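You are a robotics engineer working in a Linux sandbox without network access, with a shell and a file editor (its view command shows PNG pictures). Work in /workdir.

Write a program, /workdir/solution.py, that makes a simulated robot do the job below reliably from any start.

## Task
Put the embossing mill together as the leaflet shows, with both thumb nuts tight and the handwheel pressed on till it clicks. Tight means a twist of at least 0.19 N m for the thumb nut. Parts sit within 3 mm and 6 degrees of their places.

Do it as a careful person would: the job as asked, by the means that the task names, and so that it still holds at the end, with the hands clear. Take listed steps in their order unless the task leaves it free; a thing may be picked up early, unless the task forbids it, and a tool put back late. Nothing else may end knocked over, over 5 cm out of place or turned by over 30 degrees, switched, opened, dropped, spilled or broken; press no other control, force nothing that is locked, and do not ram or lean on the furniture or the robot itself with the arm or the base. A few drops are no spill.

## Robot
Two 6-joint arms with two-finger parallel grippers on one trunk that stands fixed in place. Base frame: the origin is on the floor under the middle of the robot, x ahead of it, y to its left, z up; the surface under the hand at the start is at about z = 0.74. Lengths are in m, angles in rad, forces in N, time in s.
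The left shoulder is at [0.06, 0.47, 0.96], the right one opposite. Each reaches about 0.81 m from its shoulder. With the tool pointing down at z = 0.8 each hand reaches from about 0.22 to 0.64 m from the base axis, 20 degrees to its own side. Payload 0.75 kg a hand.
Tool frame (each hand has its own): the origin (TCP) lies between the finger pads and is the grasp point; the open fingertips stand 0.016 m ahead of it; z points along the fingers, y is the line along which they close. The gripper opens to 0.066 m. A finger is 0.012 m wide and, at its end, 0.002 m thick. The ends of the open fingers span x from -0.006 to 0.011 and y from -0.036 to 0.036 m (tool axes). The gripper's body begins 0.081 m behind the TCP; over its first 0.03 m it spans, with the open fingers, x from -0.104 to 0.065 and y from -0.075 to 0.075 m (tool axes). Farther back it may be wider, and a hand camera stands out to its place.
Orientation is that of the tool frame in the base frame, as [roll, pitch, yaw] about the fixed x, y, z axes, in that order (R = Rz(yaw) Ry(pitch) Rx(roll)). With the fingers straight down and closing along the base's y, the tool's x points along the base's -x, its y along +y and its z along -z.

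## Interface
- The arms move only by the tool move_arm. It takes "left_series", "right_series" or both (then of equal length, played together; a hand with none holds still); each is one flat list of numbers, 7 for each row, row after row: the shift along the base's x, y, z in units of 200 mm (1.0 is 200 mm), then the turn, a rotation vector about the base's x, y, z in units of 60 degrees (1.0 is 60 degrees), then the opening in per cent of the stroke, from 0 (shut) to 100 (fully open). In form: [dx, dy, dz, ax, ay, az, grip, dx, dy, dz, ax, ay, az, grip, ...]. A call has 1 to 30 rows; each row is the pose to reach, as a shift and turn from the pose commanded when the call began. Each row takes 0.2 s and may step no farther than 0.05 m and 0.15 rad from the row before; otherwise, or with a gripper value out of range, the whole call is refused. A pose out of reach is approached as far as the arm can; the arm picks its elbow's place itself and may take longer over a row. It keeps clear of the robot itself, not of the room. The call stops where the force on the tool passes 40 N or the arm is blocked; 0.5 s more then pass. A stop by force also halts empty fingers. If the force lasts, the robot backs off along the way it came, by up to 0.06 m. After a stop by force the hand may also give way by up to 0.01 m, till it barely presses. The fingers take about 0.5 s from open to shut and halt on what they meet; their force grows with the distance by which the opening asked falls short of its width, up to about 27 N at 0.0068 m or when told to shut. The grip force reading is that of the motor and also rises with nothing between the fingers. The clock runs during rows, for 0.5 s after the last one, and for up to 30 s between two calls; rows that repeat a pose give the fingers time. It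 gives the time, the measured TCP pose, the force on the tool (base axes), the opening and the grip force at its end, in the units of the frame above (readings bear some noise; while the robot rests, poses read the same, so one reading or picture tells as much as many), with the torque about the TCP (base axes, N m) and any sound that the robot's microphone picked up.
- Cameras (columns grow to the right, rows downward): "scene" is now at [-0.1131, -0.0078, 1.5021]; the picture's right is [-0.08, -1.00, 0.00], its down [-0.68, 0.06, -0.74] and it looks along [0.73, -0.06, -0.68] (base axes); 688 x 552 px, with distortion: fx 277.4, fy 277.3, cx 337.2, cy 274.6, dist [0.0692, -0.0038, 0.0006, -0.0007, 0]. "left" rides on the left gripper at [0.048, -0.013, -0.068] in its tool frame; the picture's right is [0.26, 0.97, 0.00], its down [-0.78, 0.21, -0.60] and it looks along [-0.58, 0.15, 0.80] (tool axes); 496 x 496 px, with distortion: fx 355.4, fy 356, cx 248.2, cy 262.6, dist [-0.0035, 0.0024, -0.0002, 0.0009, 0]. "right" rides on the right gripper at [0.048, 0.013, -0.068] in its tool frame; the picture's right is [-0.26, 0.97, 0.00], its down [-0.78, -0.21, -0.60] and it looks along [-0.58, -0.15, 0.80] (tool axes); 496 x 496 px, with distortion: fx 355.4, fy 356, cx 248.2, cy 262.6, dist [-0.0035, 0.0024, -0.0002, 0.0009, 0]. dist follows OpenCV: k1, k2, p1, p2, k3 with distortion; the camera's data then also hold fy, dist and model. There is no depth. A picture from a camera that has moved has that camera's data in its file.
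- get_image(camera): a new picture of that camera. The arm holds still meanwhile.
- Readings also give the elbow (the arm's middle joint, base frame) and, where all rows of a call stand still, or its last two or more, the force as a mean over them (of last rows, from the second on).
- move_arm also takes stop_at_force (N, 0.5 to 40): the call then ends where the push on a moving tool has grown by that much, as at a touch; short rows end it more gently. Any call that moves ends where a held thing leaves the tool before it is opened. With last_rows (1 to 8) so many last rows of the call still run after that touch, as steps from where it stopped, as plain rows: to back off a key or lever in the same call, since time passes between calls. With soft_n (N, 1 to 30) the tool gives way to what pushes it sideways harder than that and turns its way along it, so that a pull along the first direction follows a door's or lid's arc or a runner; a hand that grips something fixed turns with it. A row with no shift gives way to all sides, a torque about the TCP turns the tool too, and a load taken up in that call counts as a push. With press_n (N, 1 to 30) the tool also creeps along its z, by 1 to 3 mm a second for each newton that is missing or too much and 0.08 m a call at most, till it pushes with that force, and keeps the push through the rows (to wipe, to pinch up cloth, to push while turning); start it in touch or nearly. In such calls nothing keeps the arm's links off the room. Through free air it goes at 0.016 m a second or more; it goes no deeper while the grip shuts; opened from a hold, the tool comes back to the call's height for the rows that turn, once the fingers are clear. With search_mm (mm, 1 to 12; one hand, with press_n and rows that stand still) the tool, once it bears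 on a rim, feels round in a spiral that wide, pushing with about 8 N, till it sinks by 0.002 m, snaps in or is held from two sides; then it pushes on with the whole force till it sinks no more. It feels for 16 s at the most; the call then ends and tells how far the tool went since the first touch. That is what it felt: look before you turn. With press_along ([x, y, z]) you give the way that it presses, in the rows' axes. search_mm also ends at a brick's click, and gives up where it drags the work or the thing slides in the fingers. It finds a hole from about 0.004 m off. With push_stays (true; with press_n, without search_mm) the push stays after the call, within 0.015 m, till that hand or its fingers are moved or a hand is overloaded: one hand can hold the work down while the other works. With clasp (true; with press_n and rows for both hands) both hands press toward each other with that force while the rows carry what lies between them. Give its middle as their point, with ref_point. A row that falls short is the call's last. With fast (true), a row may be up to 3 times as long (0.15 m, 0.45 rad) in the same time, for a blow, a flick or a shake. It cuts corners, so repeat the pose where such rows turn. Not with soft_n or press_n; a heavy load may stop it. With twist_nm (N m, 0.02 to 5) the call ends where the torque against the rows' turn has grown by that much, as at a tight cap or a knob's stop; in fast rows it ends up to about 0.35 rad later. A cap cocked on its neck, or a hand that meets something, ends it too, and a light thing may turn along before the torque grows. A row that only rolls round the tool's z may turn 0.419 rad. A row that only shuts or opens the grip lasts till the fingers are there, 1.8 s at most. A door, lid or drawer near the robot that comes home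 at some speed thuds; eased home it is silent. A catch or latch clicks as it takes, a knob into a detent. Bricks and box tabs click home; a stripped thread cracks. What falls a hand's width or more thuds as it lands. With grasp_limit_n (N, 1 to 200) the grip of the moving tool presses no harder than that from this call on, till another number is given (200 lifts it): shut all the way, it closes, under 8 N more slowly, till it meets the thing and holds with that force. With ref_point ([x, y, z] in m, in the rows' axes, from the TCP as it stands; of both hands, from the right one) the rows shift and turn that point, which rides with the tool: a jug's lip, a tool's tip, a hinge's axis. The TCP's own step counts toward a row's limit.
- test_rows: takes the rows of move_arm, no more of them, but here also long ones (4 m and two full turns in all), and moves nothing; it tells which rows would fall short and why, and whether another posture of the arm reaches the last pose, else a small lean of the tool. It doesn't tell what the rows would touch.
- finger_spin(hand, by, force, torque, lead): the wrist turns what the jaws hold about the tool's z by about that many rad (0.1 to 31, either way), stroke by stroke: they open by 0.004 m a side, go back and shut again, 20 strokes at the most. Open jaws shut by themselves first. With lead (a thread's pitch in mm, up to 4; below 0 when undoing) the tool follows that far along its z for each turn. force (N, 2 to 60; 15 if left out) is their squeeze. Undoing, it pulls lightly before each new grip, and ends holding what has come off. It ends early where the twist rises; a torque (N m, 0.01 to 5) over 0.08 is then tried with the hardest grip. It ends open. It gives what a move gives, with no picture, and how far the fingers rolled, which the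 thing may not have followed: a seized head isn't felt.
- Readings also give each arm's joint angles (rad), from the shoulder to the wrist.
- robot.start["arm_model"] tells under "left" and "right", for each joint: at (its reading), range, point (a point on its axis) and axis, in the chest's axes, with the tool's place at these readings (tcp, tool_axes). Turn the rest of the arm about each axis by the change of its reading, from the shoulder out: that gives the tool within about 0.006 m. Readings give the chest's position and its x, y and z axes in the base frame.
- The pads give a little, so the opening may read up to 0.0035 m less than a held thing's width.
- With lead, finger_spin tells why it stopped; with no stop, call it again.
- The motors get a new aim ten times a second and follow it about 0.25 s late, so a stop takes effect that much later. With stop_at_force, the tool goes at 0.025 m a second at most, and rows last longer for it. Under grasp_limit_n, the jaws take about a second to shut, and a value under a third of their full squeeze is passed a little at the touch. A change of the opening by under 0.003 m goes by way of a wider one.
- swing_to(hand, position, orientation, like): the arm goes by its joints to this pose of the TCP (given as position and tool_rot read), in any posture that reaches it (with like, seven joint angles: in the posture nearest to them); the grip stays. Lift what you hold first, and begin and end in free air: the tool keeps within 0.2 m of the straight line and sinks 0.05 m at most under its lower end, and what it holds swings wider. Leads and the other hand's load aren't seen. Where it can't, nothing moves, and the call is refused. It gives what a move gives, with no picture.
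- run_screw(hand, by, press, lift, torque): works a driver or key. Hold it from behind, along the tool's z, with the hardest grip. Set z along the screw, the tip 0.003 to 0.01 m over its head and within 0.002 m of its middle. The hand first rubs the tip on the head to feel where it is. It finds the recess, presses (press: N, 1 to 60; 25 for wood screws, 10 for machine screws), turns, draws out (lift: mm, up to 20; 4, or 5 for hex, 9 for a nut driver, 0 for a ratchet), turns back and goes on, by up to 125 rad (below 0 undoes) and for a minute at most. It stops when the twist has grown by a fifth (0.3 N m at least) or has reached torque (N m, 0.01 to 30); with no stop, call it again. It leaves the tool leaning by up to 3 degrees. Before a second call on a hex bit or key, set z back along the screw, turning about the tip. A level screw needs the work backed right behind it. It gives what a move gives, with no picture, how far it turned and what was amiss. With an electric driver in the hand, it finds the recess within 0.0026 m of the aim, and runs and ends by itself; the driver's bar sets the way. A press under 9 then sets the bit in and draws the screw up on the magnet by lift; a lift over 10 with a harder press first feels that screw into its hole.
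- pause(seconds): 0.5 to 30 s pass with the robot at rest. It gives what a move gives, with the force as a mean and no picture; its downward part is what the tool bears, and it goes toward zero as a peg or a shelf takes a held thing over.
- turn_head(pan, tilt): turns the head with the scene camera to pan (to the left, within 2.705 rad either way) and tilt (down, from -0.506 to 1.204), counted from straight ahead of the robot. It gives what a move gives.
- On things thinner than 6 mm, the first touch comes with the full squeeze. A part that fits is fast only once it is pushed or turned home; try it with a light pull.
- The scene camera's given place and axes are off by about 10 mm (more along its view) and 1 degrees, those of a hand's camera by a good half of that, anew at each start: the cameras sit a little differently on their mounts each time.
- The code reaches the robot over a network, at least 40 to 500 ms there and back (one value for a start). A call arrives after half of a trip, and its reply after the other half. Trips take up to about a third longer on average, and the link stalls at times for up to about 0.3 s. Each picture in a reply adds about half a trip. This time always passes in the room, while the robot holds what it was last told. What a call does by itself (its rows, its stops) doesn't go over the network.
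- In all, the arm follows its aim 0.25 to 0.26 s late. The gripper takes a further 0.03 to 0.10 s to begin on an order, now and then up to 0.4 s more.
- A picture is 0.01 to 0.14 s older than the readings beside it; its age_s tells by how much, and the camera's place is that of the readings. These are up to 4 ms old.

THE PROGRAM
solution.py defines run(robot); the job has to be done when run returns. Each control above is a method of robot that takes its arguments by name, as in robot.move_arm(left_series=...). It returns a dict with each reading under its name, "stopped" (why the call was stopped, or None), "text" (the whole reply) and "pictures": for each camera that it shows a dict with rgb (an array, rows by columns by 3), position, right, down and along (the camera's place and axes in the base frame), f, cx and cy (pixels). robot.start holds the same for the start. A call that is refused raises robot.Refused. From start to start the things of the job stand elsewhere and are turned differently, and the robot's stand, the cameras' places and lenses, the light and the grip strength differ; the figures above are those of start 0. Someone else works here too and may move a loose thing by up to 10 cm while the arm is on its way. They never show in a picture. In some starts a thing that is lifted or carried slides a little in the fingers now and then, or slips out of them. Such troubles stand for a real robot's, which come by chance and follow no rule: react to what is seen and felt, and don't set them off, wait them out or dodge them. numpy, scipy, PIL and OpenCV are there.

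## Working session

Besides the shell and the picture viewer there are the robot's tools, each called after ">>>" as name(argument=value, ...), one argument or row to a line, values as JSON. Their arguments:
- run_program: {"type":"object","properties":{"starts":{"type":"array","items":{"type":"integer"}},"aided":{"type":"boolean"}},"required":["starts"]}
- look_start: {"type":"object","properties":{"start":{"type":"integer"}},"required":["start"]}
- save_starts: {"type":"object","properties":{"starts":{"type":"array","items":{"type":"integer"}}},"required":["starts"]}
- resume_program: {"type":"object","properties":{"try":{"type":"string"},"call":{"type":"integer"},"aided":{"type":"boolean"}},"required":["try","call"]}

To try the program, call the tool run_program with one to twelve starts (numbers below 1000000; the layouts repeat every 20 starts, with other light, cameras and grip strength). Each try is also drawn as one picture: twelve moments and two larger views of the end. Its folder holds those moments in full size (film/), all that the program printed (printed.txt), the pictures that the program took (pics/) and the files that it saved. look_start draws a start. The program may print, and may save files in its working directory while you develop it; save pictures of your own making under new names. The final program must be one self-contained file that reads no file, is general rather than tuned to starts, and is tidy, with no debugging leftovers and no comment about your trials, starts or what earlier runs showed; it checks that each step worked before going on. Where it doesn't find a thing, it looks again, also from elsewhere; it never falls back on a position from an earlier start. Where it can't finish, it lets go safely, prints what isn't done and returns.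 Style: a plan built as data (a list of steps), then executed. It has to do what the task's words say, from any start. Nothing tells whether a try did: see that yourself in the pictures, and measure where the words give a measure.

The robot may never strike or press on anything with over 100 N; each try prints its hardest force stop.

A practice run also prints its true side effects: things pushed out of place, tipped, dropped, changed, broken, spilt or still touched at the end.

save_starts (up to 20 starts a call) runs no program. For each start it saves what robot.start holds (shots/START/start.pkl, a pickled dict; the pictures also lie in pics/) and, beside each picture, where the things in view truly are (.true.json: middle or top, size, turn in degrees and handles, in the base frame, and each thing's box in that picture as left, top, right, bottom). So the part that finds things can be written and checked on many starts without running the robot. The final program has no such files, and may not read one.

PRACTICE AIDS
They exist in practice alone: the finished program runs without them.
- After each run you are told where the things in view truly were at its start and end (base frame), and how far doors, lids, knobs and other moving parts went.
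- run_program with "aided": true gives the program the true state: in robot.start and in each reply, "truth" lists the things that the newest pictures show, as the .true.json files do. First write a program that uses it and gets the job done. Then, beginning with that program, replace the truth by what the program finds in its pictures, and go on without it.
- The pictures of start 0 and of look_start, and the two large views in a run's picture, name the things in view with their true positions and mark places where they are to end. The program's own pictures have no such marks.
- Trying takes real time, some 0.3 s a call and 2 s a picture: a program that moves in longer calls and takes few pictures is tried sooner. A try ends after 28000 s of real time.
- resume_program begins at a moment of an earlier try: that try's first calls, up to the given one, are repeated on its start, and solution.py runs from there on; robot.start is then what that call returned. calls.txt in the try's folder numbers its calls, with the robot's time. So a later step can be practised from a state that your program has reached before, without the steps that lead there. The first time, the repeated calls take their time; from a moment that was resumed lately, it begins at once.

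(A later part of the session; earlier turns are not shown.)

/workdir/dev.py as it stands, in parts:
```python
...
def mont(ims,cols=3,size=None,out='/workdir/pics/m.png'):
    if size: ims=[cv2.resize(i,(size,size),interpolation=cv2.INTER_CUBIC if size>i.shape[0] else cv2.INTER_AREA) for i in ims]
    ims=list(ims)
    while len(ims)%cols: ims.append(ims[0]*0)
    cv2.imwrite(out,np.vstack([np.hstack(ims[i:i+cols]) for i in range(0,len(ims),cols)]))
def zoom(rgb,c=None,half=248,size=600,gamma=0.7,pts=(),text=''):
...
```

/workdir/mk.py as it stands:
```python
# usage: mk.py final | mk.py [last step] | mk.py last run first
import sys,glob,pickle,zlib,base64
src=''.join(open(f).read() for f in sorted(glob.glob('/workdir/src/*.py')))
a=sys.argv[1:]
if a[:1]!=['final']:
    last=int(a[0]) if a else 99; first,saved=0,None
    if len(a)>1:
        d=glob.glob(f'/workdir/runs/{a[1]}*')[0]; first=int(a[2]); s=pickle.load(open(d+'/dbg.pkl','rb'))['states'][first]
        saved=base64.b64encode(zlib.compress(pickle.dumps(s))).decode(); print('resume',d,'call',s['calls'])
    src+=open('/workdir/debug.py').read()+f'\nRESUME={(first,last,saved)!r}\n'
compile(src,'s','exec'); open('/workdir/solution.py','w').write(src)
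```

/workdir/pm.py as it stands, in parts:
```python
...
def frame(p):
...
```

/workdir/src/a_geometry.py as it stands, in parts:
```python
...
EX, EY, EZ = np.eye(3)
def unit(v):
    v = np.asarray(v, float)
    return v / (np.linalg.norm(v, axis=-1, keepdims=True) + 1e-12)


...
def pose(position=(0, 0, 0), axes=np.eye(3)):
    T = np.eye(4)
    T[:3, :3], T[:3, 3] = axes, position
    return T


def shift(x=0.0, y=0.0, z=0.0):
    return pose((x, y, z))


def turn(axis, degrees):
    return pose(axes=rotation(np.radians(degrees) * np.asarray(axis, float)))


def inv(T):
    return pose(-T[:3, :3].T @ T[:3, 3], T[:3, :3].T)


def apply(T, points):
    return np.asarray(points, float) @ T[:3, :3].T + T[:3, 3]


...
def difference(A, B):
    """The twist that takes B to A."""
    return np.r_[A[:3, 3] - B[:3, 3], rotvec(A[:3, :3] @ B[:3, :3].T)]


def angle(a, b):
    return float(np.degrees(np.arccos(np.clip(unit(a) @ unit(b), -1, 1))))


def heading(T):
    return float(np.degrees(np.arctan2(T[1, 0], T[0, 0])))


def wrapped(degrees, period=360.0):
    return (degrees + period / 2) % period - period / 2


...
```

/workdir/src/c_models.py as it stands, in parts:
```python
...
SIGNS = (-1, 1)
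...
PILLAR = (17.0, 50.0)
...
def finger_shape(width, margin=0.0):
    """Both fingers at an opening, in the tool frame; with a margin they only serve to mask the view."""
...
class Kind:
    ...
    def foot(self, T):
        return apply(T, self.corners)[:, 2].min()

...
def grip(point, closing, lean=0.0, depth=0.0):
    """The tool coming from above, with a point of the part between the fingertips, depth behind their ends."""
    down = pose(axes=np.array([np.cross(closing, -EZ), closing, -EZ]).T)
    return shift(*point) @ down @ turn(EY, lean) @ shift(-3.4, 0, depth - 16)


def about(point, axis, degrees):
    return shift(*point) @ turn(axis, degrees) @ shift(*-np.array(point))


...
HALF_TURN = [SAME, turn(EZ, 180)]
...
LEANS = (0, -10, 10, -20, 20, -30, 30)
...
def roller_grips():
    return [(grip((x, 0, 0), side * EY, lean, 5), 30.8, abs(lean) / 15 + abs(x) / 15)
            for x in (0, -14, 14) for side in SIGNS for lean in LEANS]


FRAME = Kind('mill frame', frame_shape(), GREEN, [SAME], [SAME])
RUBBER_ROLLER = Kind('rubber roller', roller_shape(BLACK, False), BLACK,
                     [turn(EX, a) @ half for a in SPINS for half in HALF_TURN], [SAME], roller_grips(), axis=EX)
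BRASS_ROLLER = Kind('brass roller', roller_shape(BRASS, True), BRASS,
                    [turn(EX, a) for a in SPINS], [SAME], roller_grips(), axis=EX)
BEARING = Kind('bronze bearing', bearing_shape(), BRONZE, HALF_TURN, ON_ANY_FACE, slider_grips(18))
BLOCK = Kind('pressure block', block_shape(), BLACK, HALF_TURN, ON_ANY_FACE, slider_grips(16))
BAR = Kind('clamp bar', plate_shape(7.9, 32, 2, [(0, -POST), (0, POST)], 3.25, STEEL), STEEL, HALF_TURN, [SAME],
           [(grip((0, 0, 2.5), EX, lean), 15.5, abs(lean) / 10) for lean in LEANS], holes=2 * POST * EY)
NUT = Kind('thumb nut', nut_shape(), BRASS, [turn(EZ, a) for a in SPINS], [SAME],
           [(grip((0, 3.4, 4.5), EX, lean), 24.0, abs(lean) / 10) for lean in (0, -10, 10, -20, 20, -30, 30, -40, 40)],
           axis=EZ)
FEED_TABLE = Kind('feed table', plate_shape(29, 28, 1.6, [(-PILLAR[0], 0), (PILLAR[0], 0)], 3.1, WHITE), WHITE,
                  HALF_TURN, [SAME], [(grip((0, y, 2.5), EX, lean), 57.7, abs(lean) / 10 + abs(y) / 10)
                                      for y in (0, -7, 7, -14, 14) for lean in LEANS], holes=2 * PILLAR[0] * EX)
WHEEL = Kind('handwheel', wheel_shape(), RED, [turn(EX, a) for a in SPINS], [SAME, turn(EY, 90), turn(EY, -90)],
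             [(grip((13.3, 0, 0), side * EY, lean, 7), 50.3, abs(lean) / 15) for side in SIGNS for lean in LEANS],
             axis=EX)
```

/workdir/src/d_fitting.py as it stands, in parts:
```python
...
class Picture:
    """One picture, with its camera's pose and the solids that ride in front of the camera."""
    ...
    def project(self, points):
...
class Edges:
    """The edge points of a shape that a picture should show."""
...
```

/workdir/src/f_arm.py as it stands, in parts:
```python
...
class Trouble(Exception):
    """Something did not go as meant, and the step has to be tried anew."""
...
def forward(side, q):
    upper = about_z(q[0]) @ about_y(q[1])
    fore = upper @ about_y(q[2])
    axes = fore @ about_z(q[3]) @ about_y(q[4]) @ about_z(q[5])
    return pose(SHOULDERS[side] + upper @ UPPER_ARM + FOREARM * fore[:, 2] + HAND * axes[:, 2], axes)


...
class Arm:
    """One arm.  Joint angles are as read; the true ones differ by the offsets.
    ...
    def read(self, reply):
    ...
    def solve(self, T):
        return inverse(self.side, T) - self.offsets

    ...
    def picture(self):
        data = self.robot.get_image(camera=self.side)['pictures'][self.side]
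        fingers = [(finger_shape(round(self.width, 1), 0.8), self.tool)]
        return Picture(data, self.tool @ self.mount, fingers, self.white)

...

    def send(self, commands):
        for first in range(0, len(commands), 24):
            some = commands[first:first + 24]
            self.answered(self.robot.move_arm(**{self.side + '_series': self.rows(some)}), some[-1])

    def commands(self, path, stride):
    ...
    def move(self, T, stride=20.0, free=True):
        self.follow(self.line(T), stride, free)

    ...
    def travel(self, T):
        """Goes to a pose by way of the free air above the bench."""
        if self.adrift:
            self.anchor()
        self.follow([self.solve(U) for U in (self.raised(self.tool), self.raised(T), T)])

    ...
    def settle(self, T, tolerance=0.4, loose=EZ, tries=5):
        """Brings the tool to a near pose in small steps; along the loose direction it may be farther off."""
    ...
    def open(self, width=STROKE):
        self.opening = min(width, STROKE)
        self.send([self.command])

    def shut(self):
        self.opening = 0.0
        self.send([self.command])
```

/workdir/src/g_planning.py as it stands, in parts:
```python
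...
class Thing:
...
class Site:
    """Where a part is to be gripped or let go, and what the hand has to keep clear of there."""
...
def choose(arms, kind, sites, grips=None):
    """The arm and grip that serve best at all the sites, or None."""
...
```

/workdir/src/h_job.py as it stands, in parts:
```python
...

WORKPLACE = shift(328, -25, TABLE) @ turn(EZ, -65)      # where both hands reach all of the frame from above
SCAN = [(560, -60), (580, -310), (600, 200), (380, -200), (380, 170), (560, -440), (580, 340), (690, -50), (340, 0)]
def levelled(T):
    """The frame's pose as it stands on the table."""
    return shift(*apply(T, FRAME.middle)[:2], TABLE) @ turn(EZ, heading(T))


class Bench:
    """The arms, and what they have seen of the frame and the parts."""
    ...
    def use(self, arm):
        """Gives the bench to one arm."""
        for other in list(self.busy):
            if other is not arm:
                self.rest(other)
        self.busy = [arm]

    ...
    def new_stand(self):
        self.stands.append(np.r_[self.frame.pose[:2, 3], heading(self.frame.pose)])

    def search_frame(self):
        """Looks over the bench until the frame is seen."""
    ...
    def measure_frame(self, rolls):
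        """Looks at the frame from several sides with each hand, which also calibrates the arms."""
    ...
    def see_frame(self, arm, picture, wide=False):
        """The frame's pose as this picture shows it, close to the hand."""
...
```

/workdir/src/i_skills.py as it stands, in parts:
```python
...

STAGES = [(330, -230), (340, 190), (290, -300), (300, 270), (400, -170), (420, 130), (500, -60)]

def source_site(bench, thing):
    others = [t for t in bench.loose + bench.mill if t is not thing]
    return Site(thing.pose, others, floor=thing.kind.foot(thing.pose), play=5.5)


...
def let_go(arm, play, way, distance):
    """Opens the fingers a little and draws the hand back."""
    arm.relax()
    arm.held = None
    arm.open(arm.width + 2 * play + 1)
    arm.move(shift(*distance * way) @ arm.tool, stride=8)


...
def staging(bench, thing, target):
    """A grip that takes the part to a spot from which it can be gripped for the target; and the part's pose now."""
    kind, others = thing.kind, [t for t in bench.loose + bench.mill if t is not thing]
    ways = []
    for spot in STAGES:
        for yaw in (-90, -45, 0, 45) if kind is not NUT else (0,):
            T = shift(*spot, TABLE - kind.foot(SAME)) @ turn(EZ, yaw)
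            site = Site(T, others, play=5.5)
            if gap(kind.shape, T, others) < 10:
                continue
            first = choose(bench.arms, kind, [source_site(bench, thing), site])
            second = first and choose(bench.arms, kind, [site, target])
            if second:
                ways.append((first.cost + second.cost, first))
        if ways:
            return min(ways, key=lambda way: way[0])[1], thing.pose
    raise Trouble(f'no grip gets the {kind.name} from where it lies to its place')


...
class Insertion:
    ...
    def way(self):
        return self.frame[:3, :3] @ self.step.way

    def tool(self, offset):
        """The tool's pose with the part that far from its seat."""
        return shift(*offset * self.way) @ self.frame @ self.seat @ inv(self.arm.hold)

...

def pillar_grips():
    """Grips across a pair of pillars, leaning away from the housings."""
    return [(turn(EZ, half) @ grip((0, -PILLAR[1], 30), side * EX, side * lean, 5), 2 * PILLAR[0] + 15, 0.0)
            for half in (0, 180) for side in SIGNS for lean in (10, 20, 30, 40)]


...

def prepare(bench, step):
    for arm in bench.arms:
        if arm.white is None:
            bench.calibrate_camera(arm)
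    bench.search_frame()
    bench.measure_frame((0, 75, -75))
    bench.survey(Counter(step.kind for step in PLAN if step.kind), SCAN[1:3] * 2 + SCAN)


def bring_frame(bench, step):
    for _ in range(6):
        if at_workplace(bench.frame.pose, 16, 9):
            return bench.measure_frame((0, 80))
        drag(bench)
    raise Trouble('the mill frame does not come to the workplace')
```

View /workdir/start0/pics/000_scene.png

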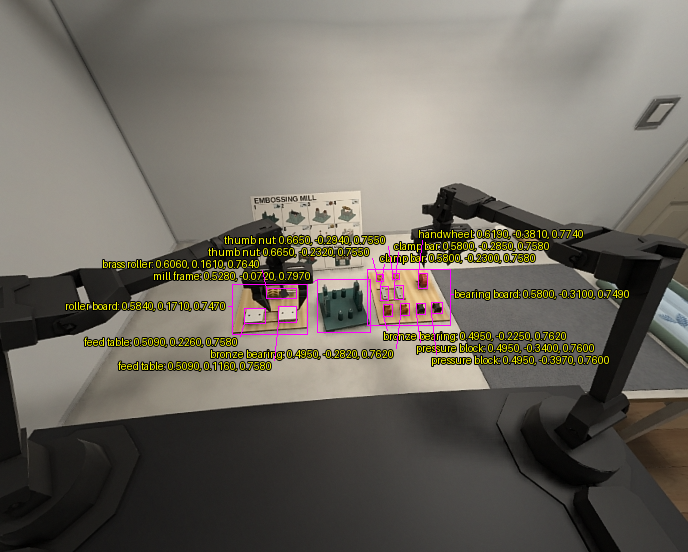

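```bash
cd /workdir && ls runs/012_start0 runs/012_start0/film runs/012_start0/pics | head -80; cat shots/0/pics/*scene*.true.json | head -c 3500
```

```text
runs/012_start0:
calls.txt
dbg.pkl
film
film.png
pics
printed.txt
solution.py

runs/012_start0/film:
00_0s.png
01_12s.png
02_23s.png
03_39s.png
04_57s.png
05_73s.png
06_94s.png
07_111s.png
08_129s.png
09_146s.png
10_167s.png
11_176s.png

runs/012_start0/pics:
000_left.json
000_left.png
000_right.json
000_right.png
000_scene.json
000_scene.png
006_right.json
006_right.png
008_right.json
008_right.png
015_left.json
015_left.png
018_left.json
018_left.png
022_right.json
022_right.png
024_right.json
024_right.png
027_right.json
027_right.png
031_right.json
031_right.png
035_left.json
035_left.png
038_left.json
038_left.png
042_left.json
042_left.png
046_right.json
046_right.png
050_left.json
050_left.png
054_right.json
054_right.png
058_left.json
058_left.png
062_right.json
062_right.png
065_right.json
065_right.png
069_left.json
069_left.png
073_right.json
073_right.png
076_left.json
076_left.png
080_right.json
080_right.png
084_right.json
084_right.png
086_right.json
086_right.png
091_right.json
091_right.png
093_right.json
093_right.png
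{"time_s": 0.0, "things": [{"name": "mill frame", "centre": [0.528, -0.072, 0.797], "size": [0.15, 0.172, 0.114], "yaw": -82.0, "tilt": 0, "foot_top_z": [0.74, 0.854], "box": [317, 279, 370, 332]}, {"name": "rubber roller", "centre": [0.676, 0.172, 0.764], "size": [0.032, 0.032, 0.128], "yaw": -180.0, "tilt": 90, "foot_top_z": [0.748, 0.78]}, {"name": "brass roller", "centre": [0.606, 0.161, 0.764], "size": [0.032, 0.032, 0.148], "yaw": -180.0, "tilt": 90, "foot_top_z": [0.748, 0.78], "box": [266, 288, 296, 298]}, {"name": "bronze bearing", "centre": [0.495, -0.225, 0.762], "size": [0.021, 0.03, 0.027], "yaw": -90.0, "tilt": 0, "foot_top_z": [0.748, 0.775], "box": [383, 304, 392, 316]}, {"name": "pressure block", "centre": [0.495, -0.34, 0.76], "size": [0.021, 0.03, 0.023], "yaw": -90.0, "tilt": 0, "foot_top_z": [0.748, 0.771], "box": [416, 303, 425, 314]}, {"name": "clamp bar", "centre": [0.58, -0.23, 0.758], "size": [0.016, 0.064, 0.008], "yaw": -90.0, "tilt": 0, "foot_top_z": [0.754, 0.762], "box": [380, 286, 388, 300]}, {"name": "feed table", "centre": [0.509, 0.226, 0.758], "size": [0.058, 0.056, 0.008], "yaw": -90.0, "tilt": 0, "foot_top_z": [0.754, 0.762], "box": [244, 308, 265, 323]}, {"name": "bronze bearing", "centre": [0.495, -0.282, 0.762], "size": [0.021, 0.03, 0.027], "yaw": -90.0, "tilt": 0, "foot_top_z": [0.748, 0.775], "box": [400, 303, 409, 315]}, {"name": "pressure block", "centre": [0.495, -0.397, 0.76], "size": [0.021, 0.03, 0.023], "yaw": -90.0, "tilt": 0, "foot_top_z": [0.748, 0.771], "box": [431, 302, 442, 313]}, {"name": "clamp bar", "centre": [0.58, -0.285, 0.758], "size": [0.016, 0.064, 0.008], "yaw": -90.0, "tilt": 0, "foot_top_z": [0.754, 0.762], "box": [394, 285, 403, 299]}, {"name": "feed table", "centre": [0.509, 0.116, 0.758], "size": [0.058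, 0.056, 0.008], "yaw": -90.0, "tilt": 0, "foot_top_z": [0.754, 0.762], "box": [278, 306, 296, 322]}, {"name": "thumb nut", "centre": [0.665, -0.232, 0.755], "size": [0.025, 0.025, 0.015], "yaw": 90.0, "tilt": 0, "foot_top_z": [0.748, 0.763], "box": [376, 274, 383, 281]}, {"name": "thumb nut", "centre": [0.665, -0.294, 0.755], "size": [0.025, 0.025, 0.015], "yaw": 90.0, "tilt": 0, "foot_top_z": [0.748, 0.763], "box": [392, 273, 399, 279]}, {"name": "handwheel", "centre": [0.619, -0.381, 0.774], "size": [0.052, 0.052, 0.023], "yaw": 0.0, "tilt": 90, "foot_top_z": [0.747, 0.801], "box": [418, 273, 427, 288]}, {"name": "bearing board", "centre": [0.58, -0.31, 0.749], "size": [0.24, 0.26, 0.018], "yaw": -90.0, "tilt": 0, "foot_top_z": [0.74, 0.758], "box": [367, 269, 450, 325]}, {"name": "roller board", "centre": [0.584, 0.171, 0.747], "size": [0.24, 0.26, 0.014], "yaw": -90.0, "tilt": 0, "foot_top_z": [0.74, 0.754], "box": [232, 284, 307, 334]}]}
```

```bash
cd /workdir && (python3 t.py 328,-25,-65 328,-25,-80 > /tmp/a.txt & python3 t.py 328,-25,-95 328,-25,-110 > /tmp/b.txt; wait; cat /tmp/a.txt /tmp/b.txt)
```

```text
[341.43  86.46 993.79] [ 0.  0. -0.  0.  0.  0.]
[ 472.56 -329.11  990.8 ] [ 0.  0.  0. -0. -0. -0.]
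rubber roller   NONE 0.7s
    pick l g[39] cost 8.5 lean 28 elbow 0.69 roll -100; | place r g[0] cost 0.2 lean 10 elbow 1.44 roll -49;
bronze bearing  r g[0] cost 0.5 lean 0 elbow 1.32 roll 29; lean 0 elbow 1.11 roll -140; 0.0s
bronze bearing  r g[0] cost 0.5 lean 0 elbow 1.47 roll 23; lean 0 elbow 1.35 roll 28; 0.0s
brass roller    l g[7] cost 0.8 lean 20 elbow 0.96 roll 51; lean 0 elbow 0.89 roll 3; 0.2s
pressure block  r g[0] cost 4.3 lean 0 elbow 1.57 roll 16; lean 0 elbow 1.09 roll -140; 0.1s
pressure block  r g[0] cost 4.3 lean 0 elbow 1.63 roll 9; lean 0 elbow 1.33 roll 28; 0.1s
clamp bar       r g[0] cost 3.1 lean 0 elbow 0.83 roll 25; lean 0 elbow 1.00 roll -141; 0.1s
clamp bar       r g[0] cost 2.2 lean 0 elbow 1.02 roll 19; lean 0 elbow 1.38 roll 28; 0.0s
thumb nut       NONE 0.1s
    pick r g[3] cost 4.0 lean 20 elbow 0.83 roll 2; | place l g[0] cost 1.3 lean 0 elbow 1.27 roll -4;
thumb nut       NONE 0.1s
    pick r g[3] cost 2.9 lean 20 elbow 1.01 roll 9; | place r g[0] cost 0.7 lean 0 elbow 1.27 roll 27;
feed table      l g[21] cost 1.9 lean 0 elbow 0.99 roll 141; lean 0 elbow 0.86 roll -80; 0.2s
feed table      l g[2] cost 1.4 lean 10 elbow 1.08 roll -25; lean 10 elbow 0.92 roll 81; 0.1s
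handwheel       r g[9] cost 0.9 lean 10 elbow 0.97 roll 91; lean 14 elbow 1.40 roll 105; 0.2s
rubber roller   NONE 0.5s
    pick l g[39] cost 8.5 lean 28 elbow 0.69 roll -100; | place r g[0] cost 0.2 lean 10 elbow 1.40 roll -32;
bronze bearing  r g[0] cost 0.5 lean 0 elbow 1.32 roll 29; lean 0 elbow 1.01 roll -126; 0.0s
bronze bearing  r g[0] cost 0.5 lean 0 elbow 1.47 roll 23; lean 0 elbow 1.55 roll -134; 0.0s
brass roller    l g[7] cost 0.8 lean 20 elbow 0.96 roll 51; lean 10 elbow 0.99 roll 12; 0.2s
pressure block  r g[0] cost 4.3 lean 0 elbow 1.57 roll 16; lean 0 elbow 0.99 roll -126; 0.1s
pressure block  r g[0] cost 4.3 lean 0 elbow 1.63 roll 9; lean 0 elbow 1.53 roll -134; 0.1s
clamp bar       r g[0] cost 3.2 lean 0 elbow 0.83 roll 25; lean 0 elbow 0.91 roll -127; 0.1s
clamp bar       r g[0] cost 2.2 lean 0 elbow 1.02 roll 19; lean 0 elbow 1.48 roll -135; 0.0s
thumb nut       NONE 0.1s
    pick r g[3] cost 4.0 lean 20 elbow 0.83 roll 2; | place l g[0] cost 1.3 lean 0 elbow 1.21 roll 3;
thumb nut       NONE 0.1s
    pick r g[3] cost 2.9 lean 20 elbow 1.01 roll 9; | place r g[0] cost 1.0 lean 0 elbow 1.36 roll 43;
feed table      l g[21] cost 5.2 lean 0 elbow 0.99 roll 141; lean 0 elbow 0.66 roll -65; 0.2s
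feed table      l g[2] cost 1.3 lean 10 elbow 1.08 roll -25; lean 10 elbow 1.12 roll 95; 0.1s
handwheel       r g[9] cost 0.9 lean 10 elbow 0.97 roll 91; lean 14 elbow 1.57 roll 118; 0.2s
[341.43  86.46 993.79] [ 0.  0. -0.  0.  0.  0.]
[ 472.56 -329.11  990.8 ] [ 0.  0.  0. -0. -0. -0.]
rubber roller   NONE 0.6s
    pick l g[39] cost 8.5 lean 28 elbow 0.69 roll -100; | place l g[0] cost 0.2 lean 10 elbow 1.08 roll 26;
bronze bearing  r g[0] cost 0.6 lean 0 elbow 1.32 roll 29; lean 0 elbow 0.92 roll -112; 0.0s
bronze bearing  r g[0] cost 0.5 lean 0 elbow 1.47 roll 23; lean 0 elbow 1.58 roll -117; 0.0s
brass roller    l g[0] cost 0.7 lean 20 elbow 0.99 roll -129; lean 0 elbow 0.95 roll -146; 0.2s
pressure block  r g[2] cost 4.5 lean 10 elbow 1.37 roll 14; lean 10 elbow 1.01 roll -106; 0.1s
pressure block  r g[0] cost 4.3 lean 0 elbow 1.63 roll 9; lean 0 elbow 1.56 roll -117; 0.1s
clamp bar       r g[0] cost 3.6 lean 0 elbow 0.83 roll 25; lean 0 elbow 0.83 roll -113; 0.1s
clamp bar       r g[0] cost 2.2 lean 0 elbow 1.02 roll 19; lean 0 elbow 1.52 roll -119; 0.0s
thumb nut       NONE 0.1s
    pick r g[3] cost 4.0 lean 20 elbow 0.83 roll 2; | place l g[0] cost 1.1 lean 0 elbow 1.13 roll -51;
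thumb nut       NONE 0.1s
    pick r g[3] cost 2.9 lean 20 elbow 1.01 roll 9; | place r g[0] cost 1.2 lean 0 elbow 1.44 roll -1;
feed table      NONE 0.3s
    pick l g[0] cost 0.2 lean 0 elbow 0.90 roll 142; | place r g[21] cost 1.6 lean 0 elbow 1.03 roll 58;
feed table      l g[2] cost 1.3 lean 10 elbow 1.08 roll -25; lean 10 elbow 1.27 roll 110; 0.1s
handwheel       r g[9] cost 0.9 lean 10 elbow 0.97 roll 91; lean 14 elbow 1.71 roll 133; 0.2s
rubber roller   NONE 0.7s
    pick l g[39] cost 8.5 lean 28 elbow 0.69 roll -100; | place l g[0] cost 0.2 lean 10 elbow 1.18 roll -138;
bronze bearing  r g[0] cost 0.9 lean 0 elbow 1.32 roll 29; lean 0 elbow 0.85 roll -99; 0.0s
bronze bearing  r g[0] cost 0.5 lean 0 elbow 1.47 roll 23; lean 0 elbow 1.58 roll -101; 0.0s
brass roller    l g[0] cost 0.7 lean 20 elbow 0.99 roll -129; lean 0 elbow 0.94 roll -131; 0.2s
pressure block  r g[2] cost 4.8 lean 10 elbow 1.37 roll 14; lean 10 elbow 0.87 roll -93; 0.1s
pressure block  r g[0] cost 4.3 lean 0 elbow 1.63 roll 9; lean 0 elbow 1.56 roll -101; 0.1s
clamp bar       r g[0] cost 4.2 lean 0 elbow 0.83 roll 25; lean 0 elbow 0.78 roll -100; 0.1s
clamp bar       r g[0] cost 2.2 lean 0 elbow 1.02 roll 19; lean 0 elbow 1.54 roll -102; 0.0s
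thumb nut       NONE 0.1s
    pick r g[3] cost 4.0 lean 20 elbow 0.83 roll 2; | place l g[0] cost 0.8 lean 0 elbow 1.02 roll -36;
thumb nut       NONE 0.1s
    pick r g[3] cost 2.9 lean 20 elbow 1.01 roll 9; | place r g[0] cost 1.3 lean 0 elbow 1.50 roll -5;
feed table      NONE 0.2s
    pick l g[0] cost 0.2 lean 0 elbow 0.90 roll 142; | place r g[21] cost 1.6 lean 0 elbow 1.15 roll 72;
feed table      l g[2] cost 1.3 lean 10 elbow 1.08 roll -25; lean 10 elbow 1.40 roll 126; 0.1s
handwheel       r g[9] cost 1.0 lean 10 elbow 0.97 roll 91; lean 14 elbow 1.82 roll 150; 0.2s
```

```bash
cd /workdir && cat > v.py <<'EOF'
# viewer: python3 v.py RUN pic[:half] ...   (draws last fits of each kind)
from dev import *
KINDS=[FRAME, RUBBER_ROLLER, BRASS_ROLLER, BEARING, BLOCK, BAR, NUT, FEED_TABLE, WHEEL]
BY={k.name:k for k in KINDS}
def dbg(run): return pickle.load(open(sorted(glob.glob(f'/workdir/runs/{run}*'))[0]+'/dbg.pkl','rb'))
def pic(D,n):
    p=D['pics'][n]; data=dict(p['data'],rgb=cv2.imdecode(p['png'],1))
    P=Picture(data,p['camera'],[(finger_shape(round(p['width'],1),0.8),p['tool'])],p['white']); P.number=n
    return P
def draw(D,n,half=248,size=496,c=None,dots=True):
    P=pic(D,n); pts=[]; txt=f'P{n}'
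    best={}
    for f in D['fits']:
        if f['pic']==n and f['name'] in BY and f['score']>best.get(f['name'],dict(score=-1))['score']: best[f['name']]=f
    for name,f in best.items():
        e=Edges(P,BY[name].shape,f['pose'],[(BY[k].shape,T) for k,T in f['others'] if k in BY])
        if len(e.points) and dots: pts.append((P.project(apply(f['pose'],e.points)),(0,255,255) if name==FRAME.name else (255,0,255)))
        txt+=f' {name.split()[-1]} {f["score"]:.2f}'
    if c is None and half<248: c=P.project(apply(D['pics'][n]['tool'],(3,0,20)))
    return zoom(P.rgb,c,half,size,0.7,pts,txt)
if __name__=='__main__':
    D=dbg(sys.argv[1]); ims=[]
    for a in sys.argv[2:]:
        dots=not a.endswith('n'); a=a.rstrip('n').split(':')
        ims.append(draw(D,int(a[0]),int(a[1]) if len(a)>1 else 248,496 if len(sys.argv)>4 else 700,dots=dots))
    mont(ims,min(3,len(ims)) if len(ims)!=4 else 2)
EOF
python3 v.py 012 22 24 25
```

```text
(no output)
```

View /workdir/pics/m.png

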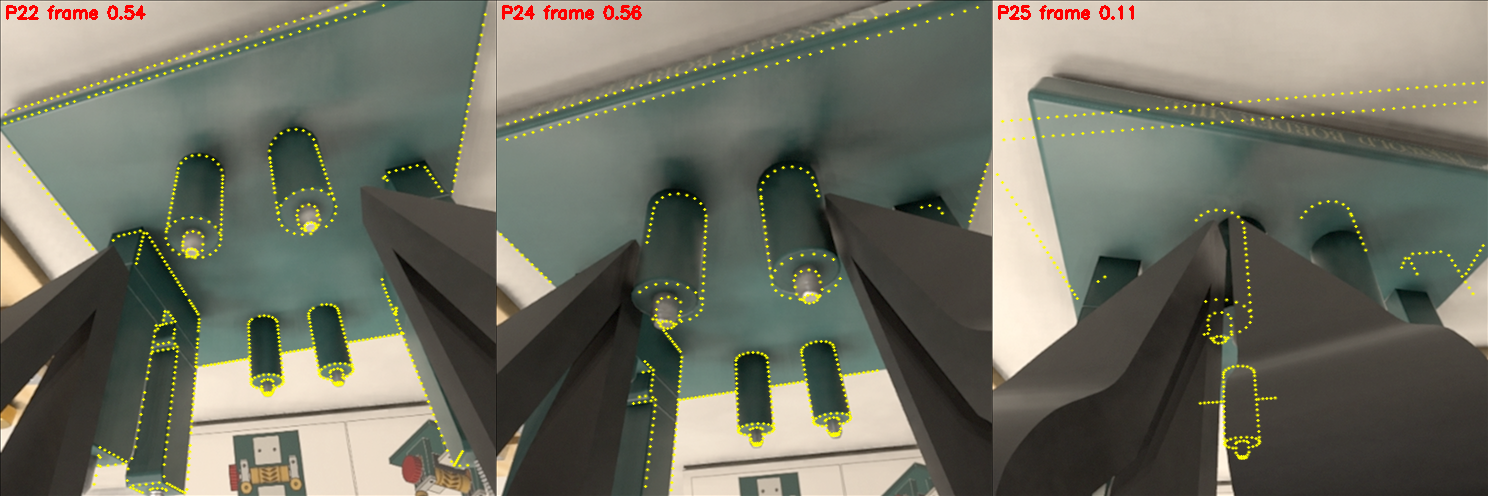

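```bash
cd /workdir && cat > t2.py <<'EOF'
from dev import *
class R: start=pickle.load(open('shots/0/start.pkl','rb'))
arm=Arm(R,'left')
def planar(x,y,z,yaw): return shift(x,y,z)@turn(EZ,yaw)
F=planar(328,-25,740,-80); y=171
a=Site(planar(676,y,764,-90),[Thing(BRASS_ROLLER,planar(606,y,764,-90))],748,play=5.5); b=Site(F@shift(z=38),[Thing(FRAME,F)],way=EZ,play=3)
k=RUBBER_ROLLER
for x in (0,14,22):
  for side in SIGNS:
    for lean in (10,15,20,25,30):
        for sg in SIGNS:
            g=(grip((x,0,0),side*EY,sg*lean,5),30.8,0)
            c1=choose([arm],k,[a],[g]); c2=choose([arm],k,[b],[g])
            if c1 or lean>=20: print(x,side,sg*lean,c1 and (round(c1.cost,1),round(arm.solve(c1.tools[0])[2],2)),c2 and round(c2.cost,1))
EOF
python3 t2.py; python3 - <<'EOF'
import json,glob
for s in range(20):
    d=json.load(open(glob.glob(f'/workdir/shots/{s}/pics/*scene*.true.json')[0]))
    print(s,[(t['name'][:6],t['centre'][:2],t['yaw']) for t in d['things'] if t['name'] in('mill frame','rubber roller','roller board','bearing board')])
EOF
```

```text
0 -1 -20 None None
0 -1 20 None None
0 -1 -25 (np.float64(8.0), np.float64(0.65)) None
0 -1 25 (np.float64(7.6), np.float64(0.67)) None
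0 -1 -30 (np.float64(7.5), np.float64(0.69)) None
0 -1 30 (np.float64(7.5), np.float64(0.7)) None
0 1 -20 None None
0 1 20 None None
0 1 -25 (np.float64(8.0), np.float64(0.65)) None
0 1 25 (np.float64(7.6), np.float64(0.67)) None
0 1 -30 (np.float64(7.5), np.float64(0.69)) None
0 1 30 (np.float64(7.5), np.float64(0.7)) None
14 -1 -20 (np.float64(6.6), np.float64(0.67)) None
14 -1 20 None 1.0
14 -1 -25 (np.float64(5.8), np.float64(0.72)) None
14 -1 25 None 11.0
14 -1 -30 (np.float64(5.8), np.float64(0.75)) None
14 -1 30 None None
14 1 15 (np.float64(7.7), np.float64(0.62)) None
14 1 -20 None None
14 1 20 (np.float64(6.1), np.float64(0.69)) None
14 1 -25 None None
14 1 25 (np.float64(5.6), np.float64(0.73)) None
14 1 -30 None None
14 1 30 (np.float64(5.8), np.float64(0.76)) None
22 -1 -15 (np.float64(7.0), np.float64(0.64)) None
22 -1 -20 (np.float64(5.4), np.float64(0.71)) None
22 -1 20 None 0.9
22 -1 -25 (np.float64(4.9), np.float64(0.75)) None
22 -1 25 None 1.7
22 -1 -30 (np.float64(5.0), np.float64(0.78)) None
22 -1 30 None None
22 1 15 (np.float64(6.1), np.float64(0.67)) None
22 1 -20 None None
22 1 20 (np.float64(5.0), np.float64(0.73)) None
22 1 -25 None None
22 1 25 (np.float64(4.8), np.float64(0.76)) None
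22 1 -30 None None
22 1 30 (np.float64(5.1), np.float64(0.78)) None
0 [('mill f', [0.528, -0.072], -82.0), ('rubber', [0.676, 0.172], -180.0), ('bearin', [0.58, -0.31], -90.0), ('roller', [0.584, 0.171], -90.0)]
1 [('mill f', [0.552, -0.041], -93.0), ('rubber', [0.672, 0.2], 180.0), ('bearin', [0.58, -0.31], -90.0), ('roller', [0.58, 0.2], -90.0)]
2 [('mill f', [0.521, -0.054], -86.0), ('rubber', [0.672, 0.2], 180.0), ('bearin', [0.58, -0.31], -90.0)]
3 [('mill f', [0.584, -0.071], -80.0), ('rubber', [0.672, 0.2], 180.0), ('roller', [0.58, 0.2], -90.0), ('bearin', [0.587, -0.309], -90.0)]
4 [('mill f', [0.527, -0.056], -117.0), ('rubber', [0.675, 0.235], 178.0), ('bearin', [0.58, -0.31], -90.0), ('roller', [0.583, 0.238], -92.0)]
5 [('mill f', [0.544, -0.046], -72.0), ('rubber', [0.672, 0.2], 180.0), ('bearin', [0.583, -0.309], -89.0), ('roller', [0.58, 0.2], -90.0)]
6 [('mill f', [0.586, -0.079], -94.0), ('rubber', [0.672, 0.2], 180.0), ('bearin', [0.58, -0.31], -90.0), ('roller', [0.58, 0.2], -90.0)]
7 [('mill f', [0.554, -0.04], -77.0), ('rubber', [0.672, 0.2], 180.0), ('bearin', [0.58, -0.31], -90.0), ('roller', [0.58, 0.2], -90.0)]
8 [('mill f', [0.538, -0.04], -82.0), ('rubber', [0.677, 0.216], -180.0), ('roller', [0.584, 0.215], -90.0), ('bearin', [0.58, -0.31], -90.0)]
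9 [('mill f', [0.589, -0.038], -91.0), ('rubber', [0.677, 0.228], 179.0), ('bearin', [0.58, -0.31], -90.0), ('roller', [0.585, 0.23], -91.0)]
10 [('mill f', [0.537, -0.068], -105.0), ('rubber', [0.677, 0.197], 179.0), ('bearin', [0.58, -0.31], -90.0), ('roller', [0.584, 0.198], -91.0)]
11 [('mill f', [0.583, -0.081], -95.0), ('rubber', [0.672, 0.2], 180.0), ('bearin', [0.58, -0.31], -90.0), ('roller', [0.58, 0.2], -90.0)]
12 [('mill f', [0.557, -0.056], -88.0), ('rubber', [0.675, 0.193], 179.0), ('bearin', [0.58, -0.31], -90.0)]
13 [('mill f', [0.594, -0.064], -96.0), ('rubber', [0.675, 0.188], 179.0), ('bearin', [0.58, -0.31], -90.0), ('roller', [0.583, 0.189], -91.0)]
14 [('mill f', [0.534, -0.063], -74.0), ('rubber', [0.674, 0.211], -178.0), ('roller', [0.582, 0.208], -88.0), ('bearin', [0.58, -0.31], -90.0)]
15 [('mill f', [0.533, -0.055], -92.0), ('rubber', [0.672, 0.2], 180.0), ('bearin', [0.58, -0.31], -90.0), ('roller', [0.58, 0.2], -90.0)]
16 [('mill f', [0.575, -0.043], -81.0), ('rubber', [0.672, 0.2], -180.0), ('bearin', [0.58, -0.31], -90.0), ('roller', [0.58, 0.2], -90.0)]
17 [('mill f', [0.561, -0.047], -75.0), ('rubber', [0.672, 0.2], 180.0), ('bearin', [0.585, -0.308], -88.0), ('roller', [0.58, 0.2], -90.0)]
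18 [('mill f', [0.525, -0.044], -95.0), ('rubber', [0.672, 0.2], 180.0), ('roller', [0.58, 0.2], -90.0), ('bearin', [0.58, -0.31], -90.0)]
19 [('mill f', [0.572, -0.044], -69.0), ('rubber', [0.672, 0.2], 180.0), ('bearin', [0.58, -0.31], -90.0), ('roller', [0.58, 0.2], -90.0)]
```

```bash
cd /workdir && cat > t2.py <<'EOF'
from dev import *
class R: start=pickle.load(open('shots/0/start.pkl','rb'))
arm=Arm(R,'left')
def planar(x,y,z,yaw): return shift(x,y,z)@turn(EZ,yaw)
F=planar(328,-25,740,-80); y=171
a=Site(planar(676,y,764,-90),[Thing(BRASS_ROLLER,planar(606,y,764,-90))],748,play=4); b=Site(F@shift(z=38),[Thing(FRAME,F)],way=EZ,play=3)
k=RUBBER_ROLLER; k.twins=[turn(EX, a) @ half for a in range(0,360,5) for half in HALF_TURN]
for depth in (4,2.5):
 for x in (0,8):
  for side in SIGNS:
    for lean in (5,10,15,20):
        for sg in SIGNS:
            g=(grip((x,0,0),side*EY,sg*lean,depth),30.8,0)
            c1=choose([arm],k,[a],[g]); c2=choose([arm],k,[b],[g])
            if c1 and c2: print(depth,x,side,sg*lean,c1 and (round(c1.cost,1),round(arm.solve(c1.tools[0])[2],2),round(angle(c1.tools[0][:3,2],-EZ))),c2 and round(c2.cost,1))
EOF
python3 t2.py
```

```text
4 0 -1 -5 (np.float64(5.6), np.float64(0.73), 30) 1.4
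4 0 -1 5 (np.float64(5.0), np.float64(0.77), 30) 0.6
4 0 -1 10 (np.float64(4.8), np.float64(0.85), 31) 0.4
4 0 -1 15 (np.float64(4.2), np.float64(0.76), 29) 2.1
4 0 1 -5 (np.float64(5.6), np.float64(0.73), 30) 1.4
4 0 1 5 (np.float64(5.0), np.float64(0.77), 30) 0.6
4 0 1 10 (np.float64(4.8), np.float64(0.85), 31) 0.4
4 0 1 15 (np.float64(4.2), np.float64(0.76), 29) 2.1
4 8 -1 -5 (np.float64(4.5), np.float64(0.78), 30) 1.0
4 8 -1 5 (np.float64(6.1), np.float64(0.72), 30) 0.1
4 8 -1 -10 (np.float64(4.2), np.float64(0.86), 31) 4.2
4 8 -1 10 (np.float64(5.3), np.float64(0.81), 31) 0.5
4 8 -1 15 (np.float64(5.3), np.float64(0.72), 29) 0.3
4 8 -1 20 (np.float64(4.5), np.float64(0.77), 32) 4.8
4 8 1 -5 (np.float64(7.1), np.float64(0.68), 30) 2.0
4 8 1 5 (np.float64(4.2), np.float64(0.81), 30) 0.9
4 8 1 10 (np.float64(4.5), np.float64(0.73), 27) 1.8
4 8 1 15 (np.float64(3.5), np.float64(0.79), 29) 5.5
2.5 0 -1 -5 (np.float64(4.9), np.float64(0.74), 30) 0.6
2.5 0 -1 5 (np.float64(4.3), np.float64(0.78), 30) 0.6
2.5 0 -1 -10 (np.float64(4.0), np.float64(0.83), 31) 4.1
2.5 0 -1 10 (np.float64(4.2), np.float64(0.86), 31) 0.3
2.5 0 -1 15 (np.float64(3.4), np.float64(0.77), 29) 1.5
2.5 0 -1 20 (np.float64(3.5), np.float64(0.82), 32) 5.5
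2.5 0 1 -5 (np.float64(4.9), np.float64(0.74), 30) 0.6
2.5 0 1 5 (np.float64(4.3), np.float64(0.78), 30) 0.6
2.5 0 1 -10 (np.float64(4.0), np.float64(0.83), 31) 4.1
2.5 0 1 10 (np.float64(4.2), np.float64(0.86), 31) 0.3
2.5 0 1 15 (np.float64(3.4), np.float64(0.77), 29) 1.5
2.5 0 1 20 (np.float64(3.5), np.float64(0.82), 32) 5.5
2.5 8 -1 -5 (np.float64(3.9), np.float64(0.79), 30) 0.3
2.5 8 -1 5 (np.float64(5.4), np.float64(0.73), 30) 0.2
2.5 8 -1 -10 (np.float64(3.7), np.float64(0.87), 31) 2.5
2.5 8 -1 10 (np.float64(4.6), np.float64(0.82), 31) 0.4
2.5 8 -1 -15 (np.float64(3.0), np.float64(0.78), 29) 5.7
2.5 8 -1 15 (np.float64(4.4), np.float64(0.72), 29) 0.4
2.5 8 -1 20 (np.float64(3.7), np.float64(0.78), 32) 4.0
2.5 8 1 -5 (np.float64(6.3), np.float64(0.69), 30) 0.9
2.5 8 1 5 (np.float64(3.6), np.float64(0.82), 30) 0.9
2.5 8 1 10 (np.float64(3.7), np.float64(0.73), 27) 1.8
2.5 8 1 15 (np.float64(2.8), np.float64(0.8), 29) 4.7
```

```bash
cd /workdir && python3 - <<'EOF'
import re
s=open('src/i_skills.py').read()
a=s.index('def pillar_grips'); b=s.index('def prepare')
new='''def towed(T, hitch, middle):
    """The poses through which the frame slides when it is pulled by a point of its own till its middle is there."""
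    path = [T]
    for _ in range(4):
        step = (middle + path[-1][:3, :3] @ hitch - apply(T, hitch)) * [1, 1, 0] / 20
        path = [T]
        for _ in range(20):
            lever = path[-1][:3, :3] @ hitch * [1, 1, 0]
            swing = np.degrees(np.cross(lever, step)[2] / (FRICTION_RADIUS ** 2 + lever @ lever))
            path.append(shift(*step) @ path[-1] @ about(hitch, EZ, swing))
    return path


def towing(bench, middle):
    """The grip on a pillar that brings the frame there best turned, with the pads facing the pull; and its path."""
    start, ways = bench.frame.pose, []
    pull = unit(apply(inv(start), middle))
    for hitch in [np.array([sx * PILLAR[0], sy * PILLAR[1], 37]) for sx in SIGNS for sy in SIGNS]:
        path = towed(start, hitch, middle)
        grips = [(grip(hitch, side * apply(turn(EZ, askew), pull), lean, 5), 16.0, (askew / 20) ** 2 + abs(lean) / 20)
                 for askew in (0, -15, 15, -30, 30, -45, 45) for side in SIGNS for lean in range(-45, 46, 15)]
        sites = [Site(T, [Thing(FRAME, T)] + bench.loose, play=4) for T in (path[0], path[-1])]
        choice = choose(bench.arms, FRAME, sites, grips)
        if choice:
            ways.append((choice.cost + abs(wrapped(heading(path[-1]) - heading(WORKPLACE))) / 2, choice, path))
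    if not ways:
        raise Trouble('the mill frame is out of reach')
    return min(ways, key=lambda way: way[0])[1:]


def tow(bench, middle):
    """Slides the frame over the table by one of its pillars."""
    choice, path = towing(bench, middle)
    arm = choice.arm
    bench.use(arm)
    arm.open()
    arm.travel(path[0] @ choice.grip @ shift(z=-85))
    for distance in (35, 20):
        seen = bench.see_frame(arm, arm.picture())
        arm.move(seen @ choice.grip @ shift(z=-distance), stride=10)
        arm.open(choice.width + 9 + (distance > 20) * 20)
    arm.settle(seen @ choice.grip @ shift(z=-20), 0.9, arm.tool[:3, 2], tries=3)
    arm.move(seen @ choice.grip, stride=5)
    arm.shut()
    hold, lag = inv(path[0]) @ arm.tool, np.zeros(3)
    for i in (8, 14, 18, 20, 20, 20):
        if abs(arm.width - choice.width) > 4 or np.linalg.norm(lag) > 55:
            break
        aim = shift(*lag) @ path[i] @ hold
        arm.move(aim, stride=9, free=False)
        lag = (aim - arm.tool)[:3, 3] * [1, 1, 0]
        bench.frame.pose = levelled(arm.tool @ inv(hold))
        if np.linalg.norm((path[-1] @ hold - arm.tool)[:2, 3]) < 6:
            break
    let_go(arm, 4, -arm.tool[:3, 2], 45)
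    arm.open()
    bench.new_stand()
    bench.search_frame()


'''
s=s[:a]+new+s[b:]
a=s.index('def bring_frame')
s=s[:a]+'''def bring_frame(bench, step):
    """Tows the frame straight out from between the boards, and then sideways to the workplace."""
    for _ in range(6):
        off = (WORKPLACE - bench.frame.pose)[:3, 3]
        if np.abs(off).max() < 20:
            return bench.measure_frame((0, 80))
        tow(bench, WORKPLACE[:3, 3] - off * EY * (off[0] < -50))
    raise Trouble('the mill frame does not come to the workplace')


'''
s=s.replace("floor=thing.kind.foot(thing.pose), play=5.5)","floor=thing.kind.foot(thing.pose), play=4)").replace("Site(T, others, play=5.5)","Site(T, others, play=4)")
s=s.replace("STAGES = [","FRICTION_RADIUS = 113.0     # how far from its middle the frame bears on the table\nSTAGES = [")
open('src/i_skills.py','w').write(s)
s=open('src/c_models.py').read()
s=s.replace("""side * EY, lean, 5), 30.8, abs(lean) / 15 + abs(x) / 15)
            for x in (0, -14, 14) for side in SIGNS for lean in LEANS]""","""side * EY, lean, 4), 30.8, abs(lean) / 15 + abs(x) / 3)
            for x in (0, -8, 8) for side in SIGNS for lean in (0, -10, 10, -15, 15, -30, 30)]""")
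open('src/c_models.py','w').write(s)
s=open('src/h_job.py').read()
s=s.replace("turn(EZ, -65)","turn(EZ, -70)")
open('src/h_job.py','w').write(s)
s=open('src/f_arm.py').read()
s=s.replace('''    def send(self, commands):
        for first''','''    def send(self, commands):
        jump = difference(forward(self.side, commands[0]), forward(self.side, self.command))
        count = 1 + int(max(np.linalg.norm(jump[:3]) / 35, np.linalg.norm(jump[3:]) / 0.11))
        commands = [self.command + (commands[0] - self.command) * i / count for i in range(1, count)] + commands
        for first''')
open('src/f_arm.py','w').write(s)
EOF
cat > t3.py <<'EOF'
from dev import *
class R: start=pickle.load(open('shots/0/start.pkl','rb'))
b=Bench(R)
for s in range(20):
    d=json.load(open(glob.glob(f'/workdir/shots/{s}/pics/*scene*.true.json')[0])); t=d['things'][0]
    b.frame=Thing(FRAME,shift(t['centre'][0]*1000,t['centre'][1]*1000,740)@turn(EZ,t['yaw'])); out=f'{s} {b.frame.pose[:2,3]} {t["yaw"]}'; t0=time.time()
    for k in range(3):
        off = (WORKPLACE - b.frame.pose)[:3, 3]
        if np.abs(off).max() < 20: break
        try: c,p=towing(b,WORKPLACE[:3, 3] - off * EY * (off[0] < -50))
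        except Trouble: out+=' FAIL'; break
        b.frame.pose=p[-1]; out+=f' | {c.arm.side[0]} {np.round(apply(c.grip,(3.4,0,11)))} c{c.cost:.1f} lean {angle(c.grip[:3,2],-EZ):.0f} el {c.arm.solve(c.tools[0])[2]:.2f} -> {p[-1][:2,3]} {heading(p[-1]):.0f}'
    print(out,f'{time.time()-t0:.1f}s')
EOF
python3 t3.py
```

```text
0 [528. -72.] -82.0 | r [-17. -50.  37.] c4.2 lean 0 el 0.77 -> [328.   -71.99] -76 | r [-17.  50.  37.] c4.6 lean 0 el 1.22 -> [328.02 -25.03] -67 1.1s
1 [552. -41.] -93.0 | r [-17. -50.  37.] c7.0 lean 15 el 0.77 -> [328.   -40.98] -80 0.3s
2 [521. -54.] -86.0 | r [-17. -50.  37.] c4.7 lean 15 el 1.03 -> [328.   -53.98] -78 | r [-17.  50.  37.] c5.1 lean 0 el 1.11 -> [328.01 -25.02] -72 1.1s
3 [584. -71.] -80.0 | r [-17. -50.  37.] c7.1 lean 15 el 0.82 -> [328.   -70.99] -74 | r [-17.  50.  37.] c3.7 lean 0 el 1.21 -> [328.02 -25.02] -66 1.0s
4 [527. -56.] -117.0 | r [-17. -50.  37.] c5.6 lean 15 el 0.85 -> [328.02 -55.96] -92 | r [17. 50. 37.] c5.0 lean 15 el 1.13 -> [327.99 -25.03] -85 1.0s
5 [544. -46.] -72.0 | r [-17. -50.  37.] c4.9 lean 15 el 0.92 -> [328. -46.] -72 | r [-17.  50.  37.] c3.5 lean 0 el 1.05 -> [328.01 -25.01] -68 0.9s
6 [586. -79.] -94.0 | r [-17. -50.  37.] c8.1 lean 15 el 0.74 -> [328.   -78.98] -79 | r [-17.  50.  37.] c5.0 lean 0 el 1.26 -> [328.03 -25.03] -68 0.9s
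7 [554. -40.] -77.0 | r [-17. -50.  37.] c6.4 lean 15 el 0.77 -> [328.   -39.99] -73 0.3s
8 [538. -40.] -82.0 | r [-17. -50.  37.] c5.1 lean 15 el 0.86 -> [328.   -39.99] -76 0.4s
9 [589. -38.] -91.0 | r [-17. -50.  37.] c19.9 lean 30 el 0.86 -> [328.   -37.98] -78 0.3s
10 [537. -68.] -105.0 | r [-17. -50.  37.] c4.7 lean 15 el 0.87 -> [328.01 -67.97] -85 | r [-17.  50.  37.] c5.2 lean 0 el 1.22 -> [328.02 -25.03] -76 1.3s
11 [583. -81.] -95.0 | r [-17. -50.  37.] c7.5 lean 15 el 0.77 -> [328.   -80.98] -79 | r [-17.  50.  37.] c5.2 lean 0 el 1.27 -> [328.03 -25.03] -68 1.0s
12 [557. -56.] -88.0 | r [-17. -50.  37.] c5.9 lean 15 el 0.88 -> [328.   -55.98] -78 | r [-17.  50.  37.] c5.1 lean 0 el 1.13 -> [328.01 -25.02] -71 1.2s
13 [594. -64.] -96.0 | r [-17. -50.  37.] c16.5 lean 15 el 0.60 -> [328.   -63.98] -79 | r [-17.  50.  37.] c5.2 lean 0 el 1.18 -> [328.02 -25.02] -71 1.0s
14 [534. -63.] -74.0 | r [-17. -50.  37.] c5.0 lean 15 el 0.96 -> [328. -63.] -72 | r [-17.  50.  37.] c3.6 lean 0 el 1.16 -> [328.02 -25.02] -65 1.0s
15 [533. -55.] -92.0 | r [-17. -50.  37.] c4.5 lean 15 el 0.92 -> [328.   -54.98] -80 | r [-17.  50.  37.] c5.2 lean 0 el 1.13 -> [328.01 -25.02] -74 1.1s
16 [575. -43.] -81.0 | r [-17. -50.  37.] c9.5 lean 15 el 0.69 -> [328.   -42.99] -75 0.3s
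17 [561. -47.] -75.0 | r [-17. -50.  37.] c6.3 lean 15 el 0.77 -> [328. -47.] -73 | r [-17.  50.  37.] c3.6 lean 0 el 1.06 -> [328.01 -25.01] -69 0.9s
18 [525. -44.] -95.0 | r [-17. -50.  37.] c4.6 lean 15 el 0.88 -> [328.   -43.98] -82 0.3s
19 [572. -44.] -69.0 | r [-17. -50.  37.] c7.6 lean 15 el 0.75 -> [328. -44.] -70 0.2s
```

```bash
cd /workdir && python3 mk.py 2 012 1
```

```text
resume /workdir/runs/012_start0 call 62
```

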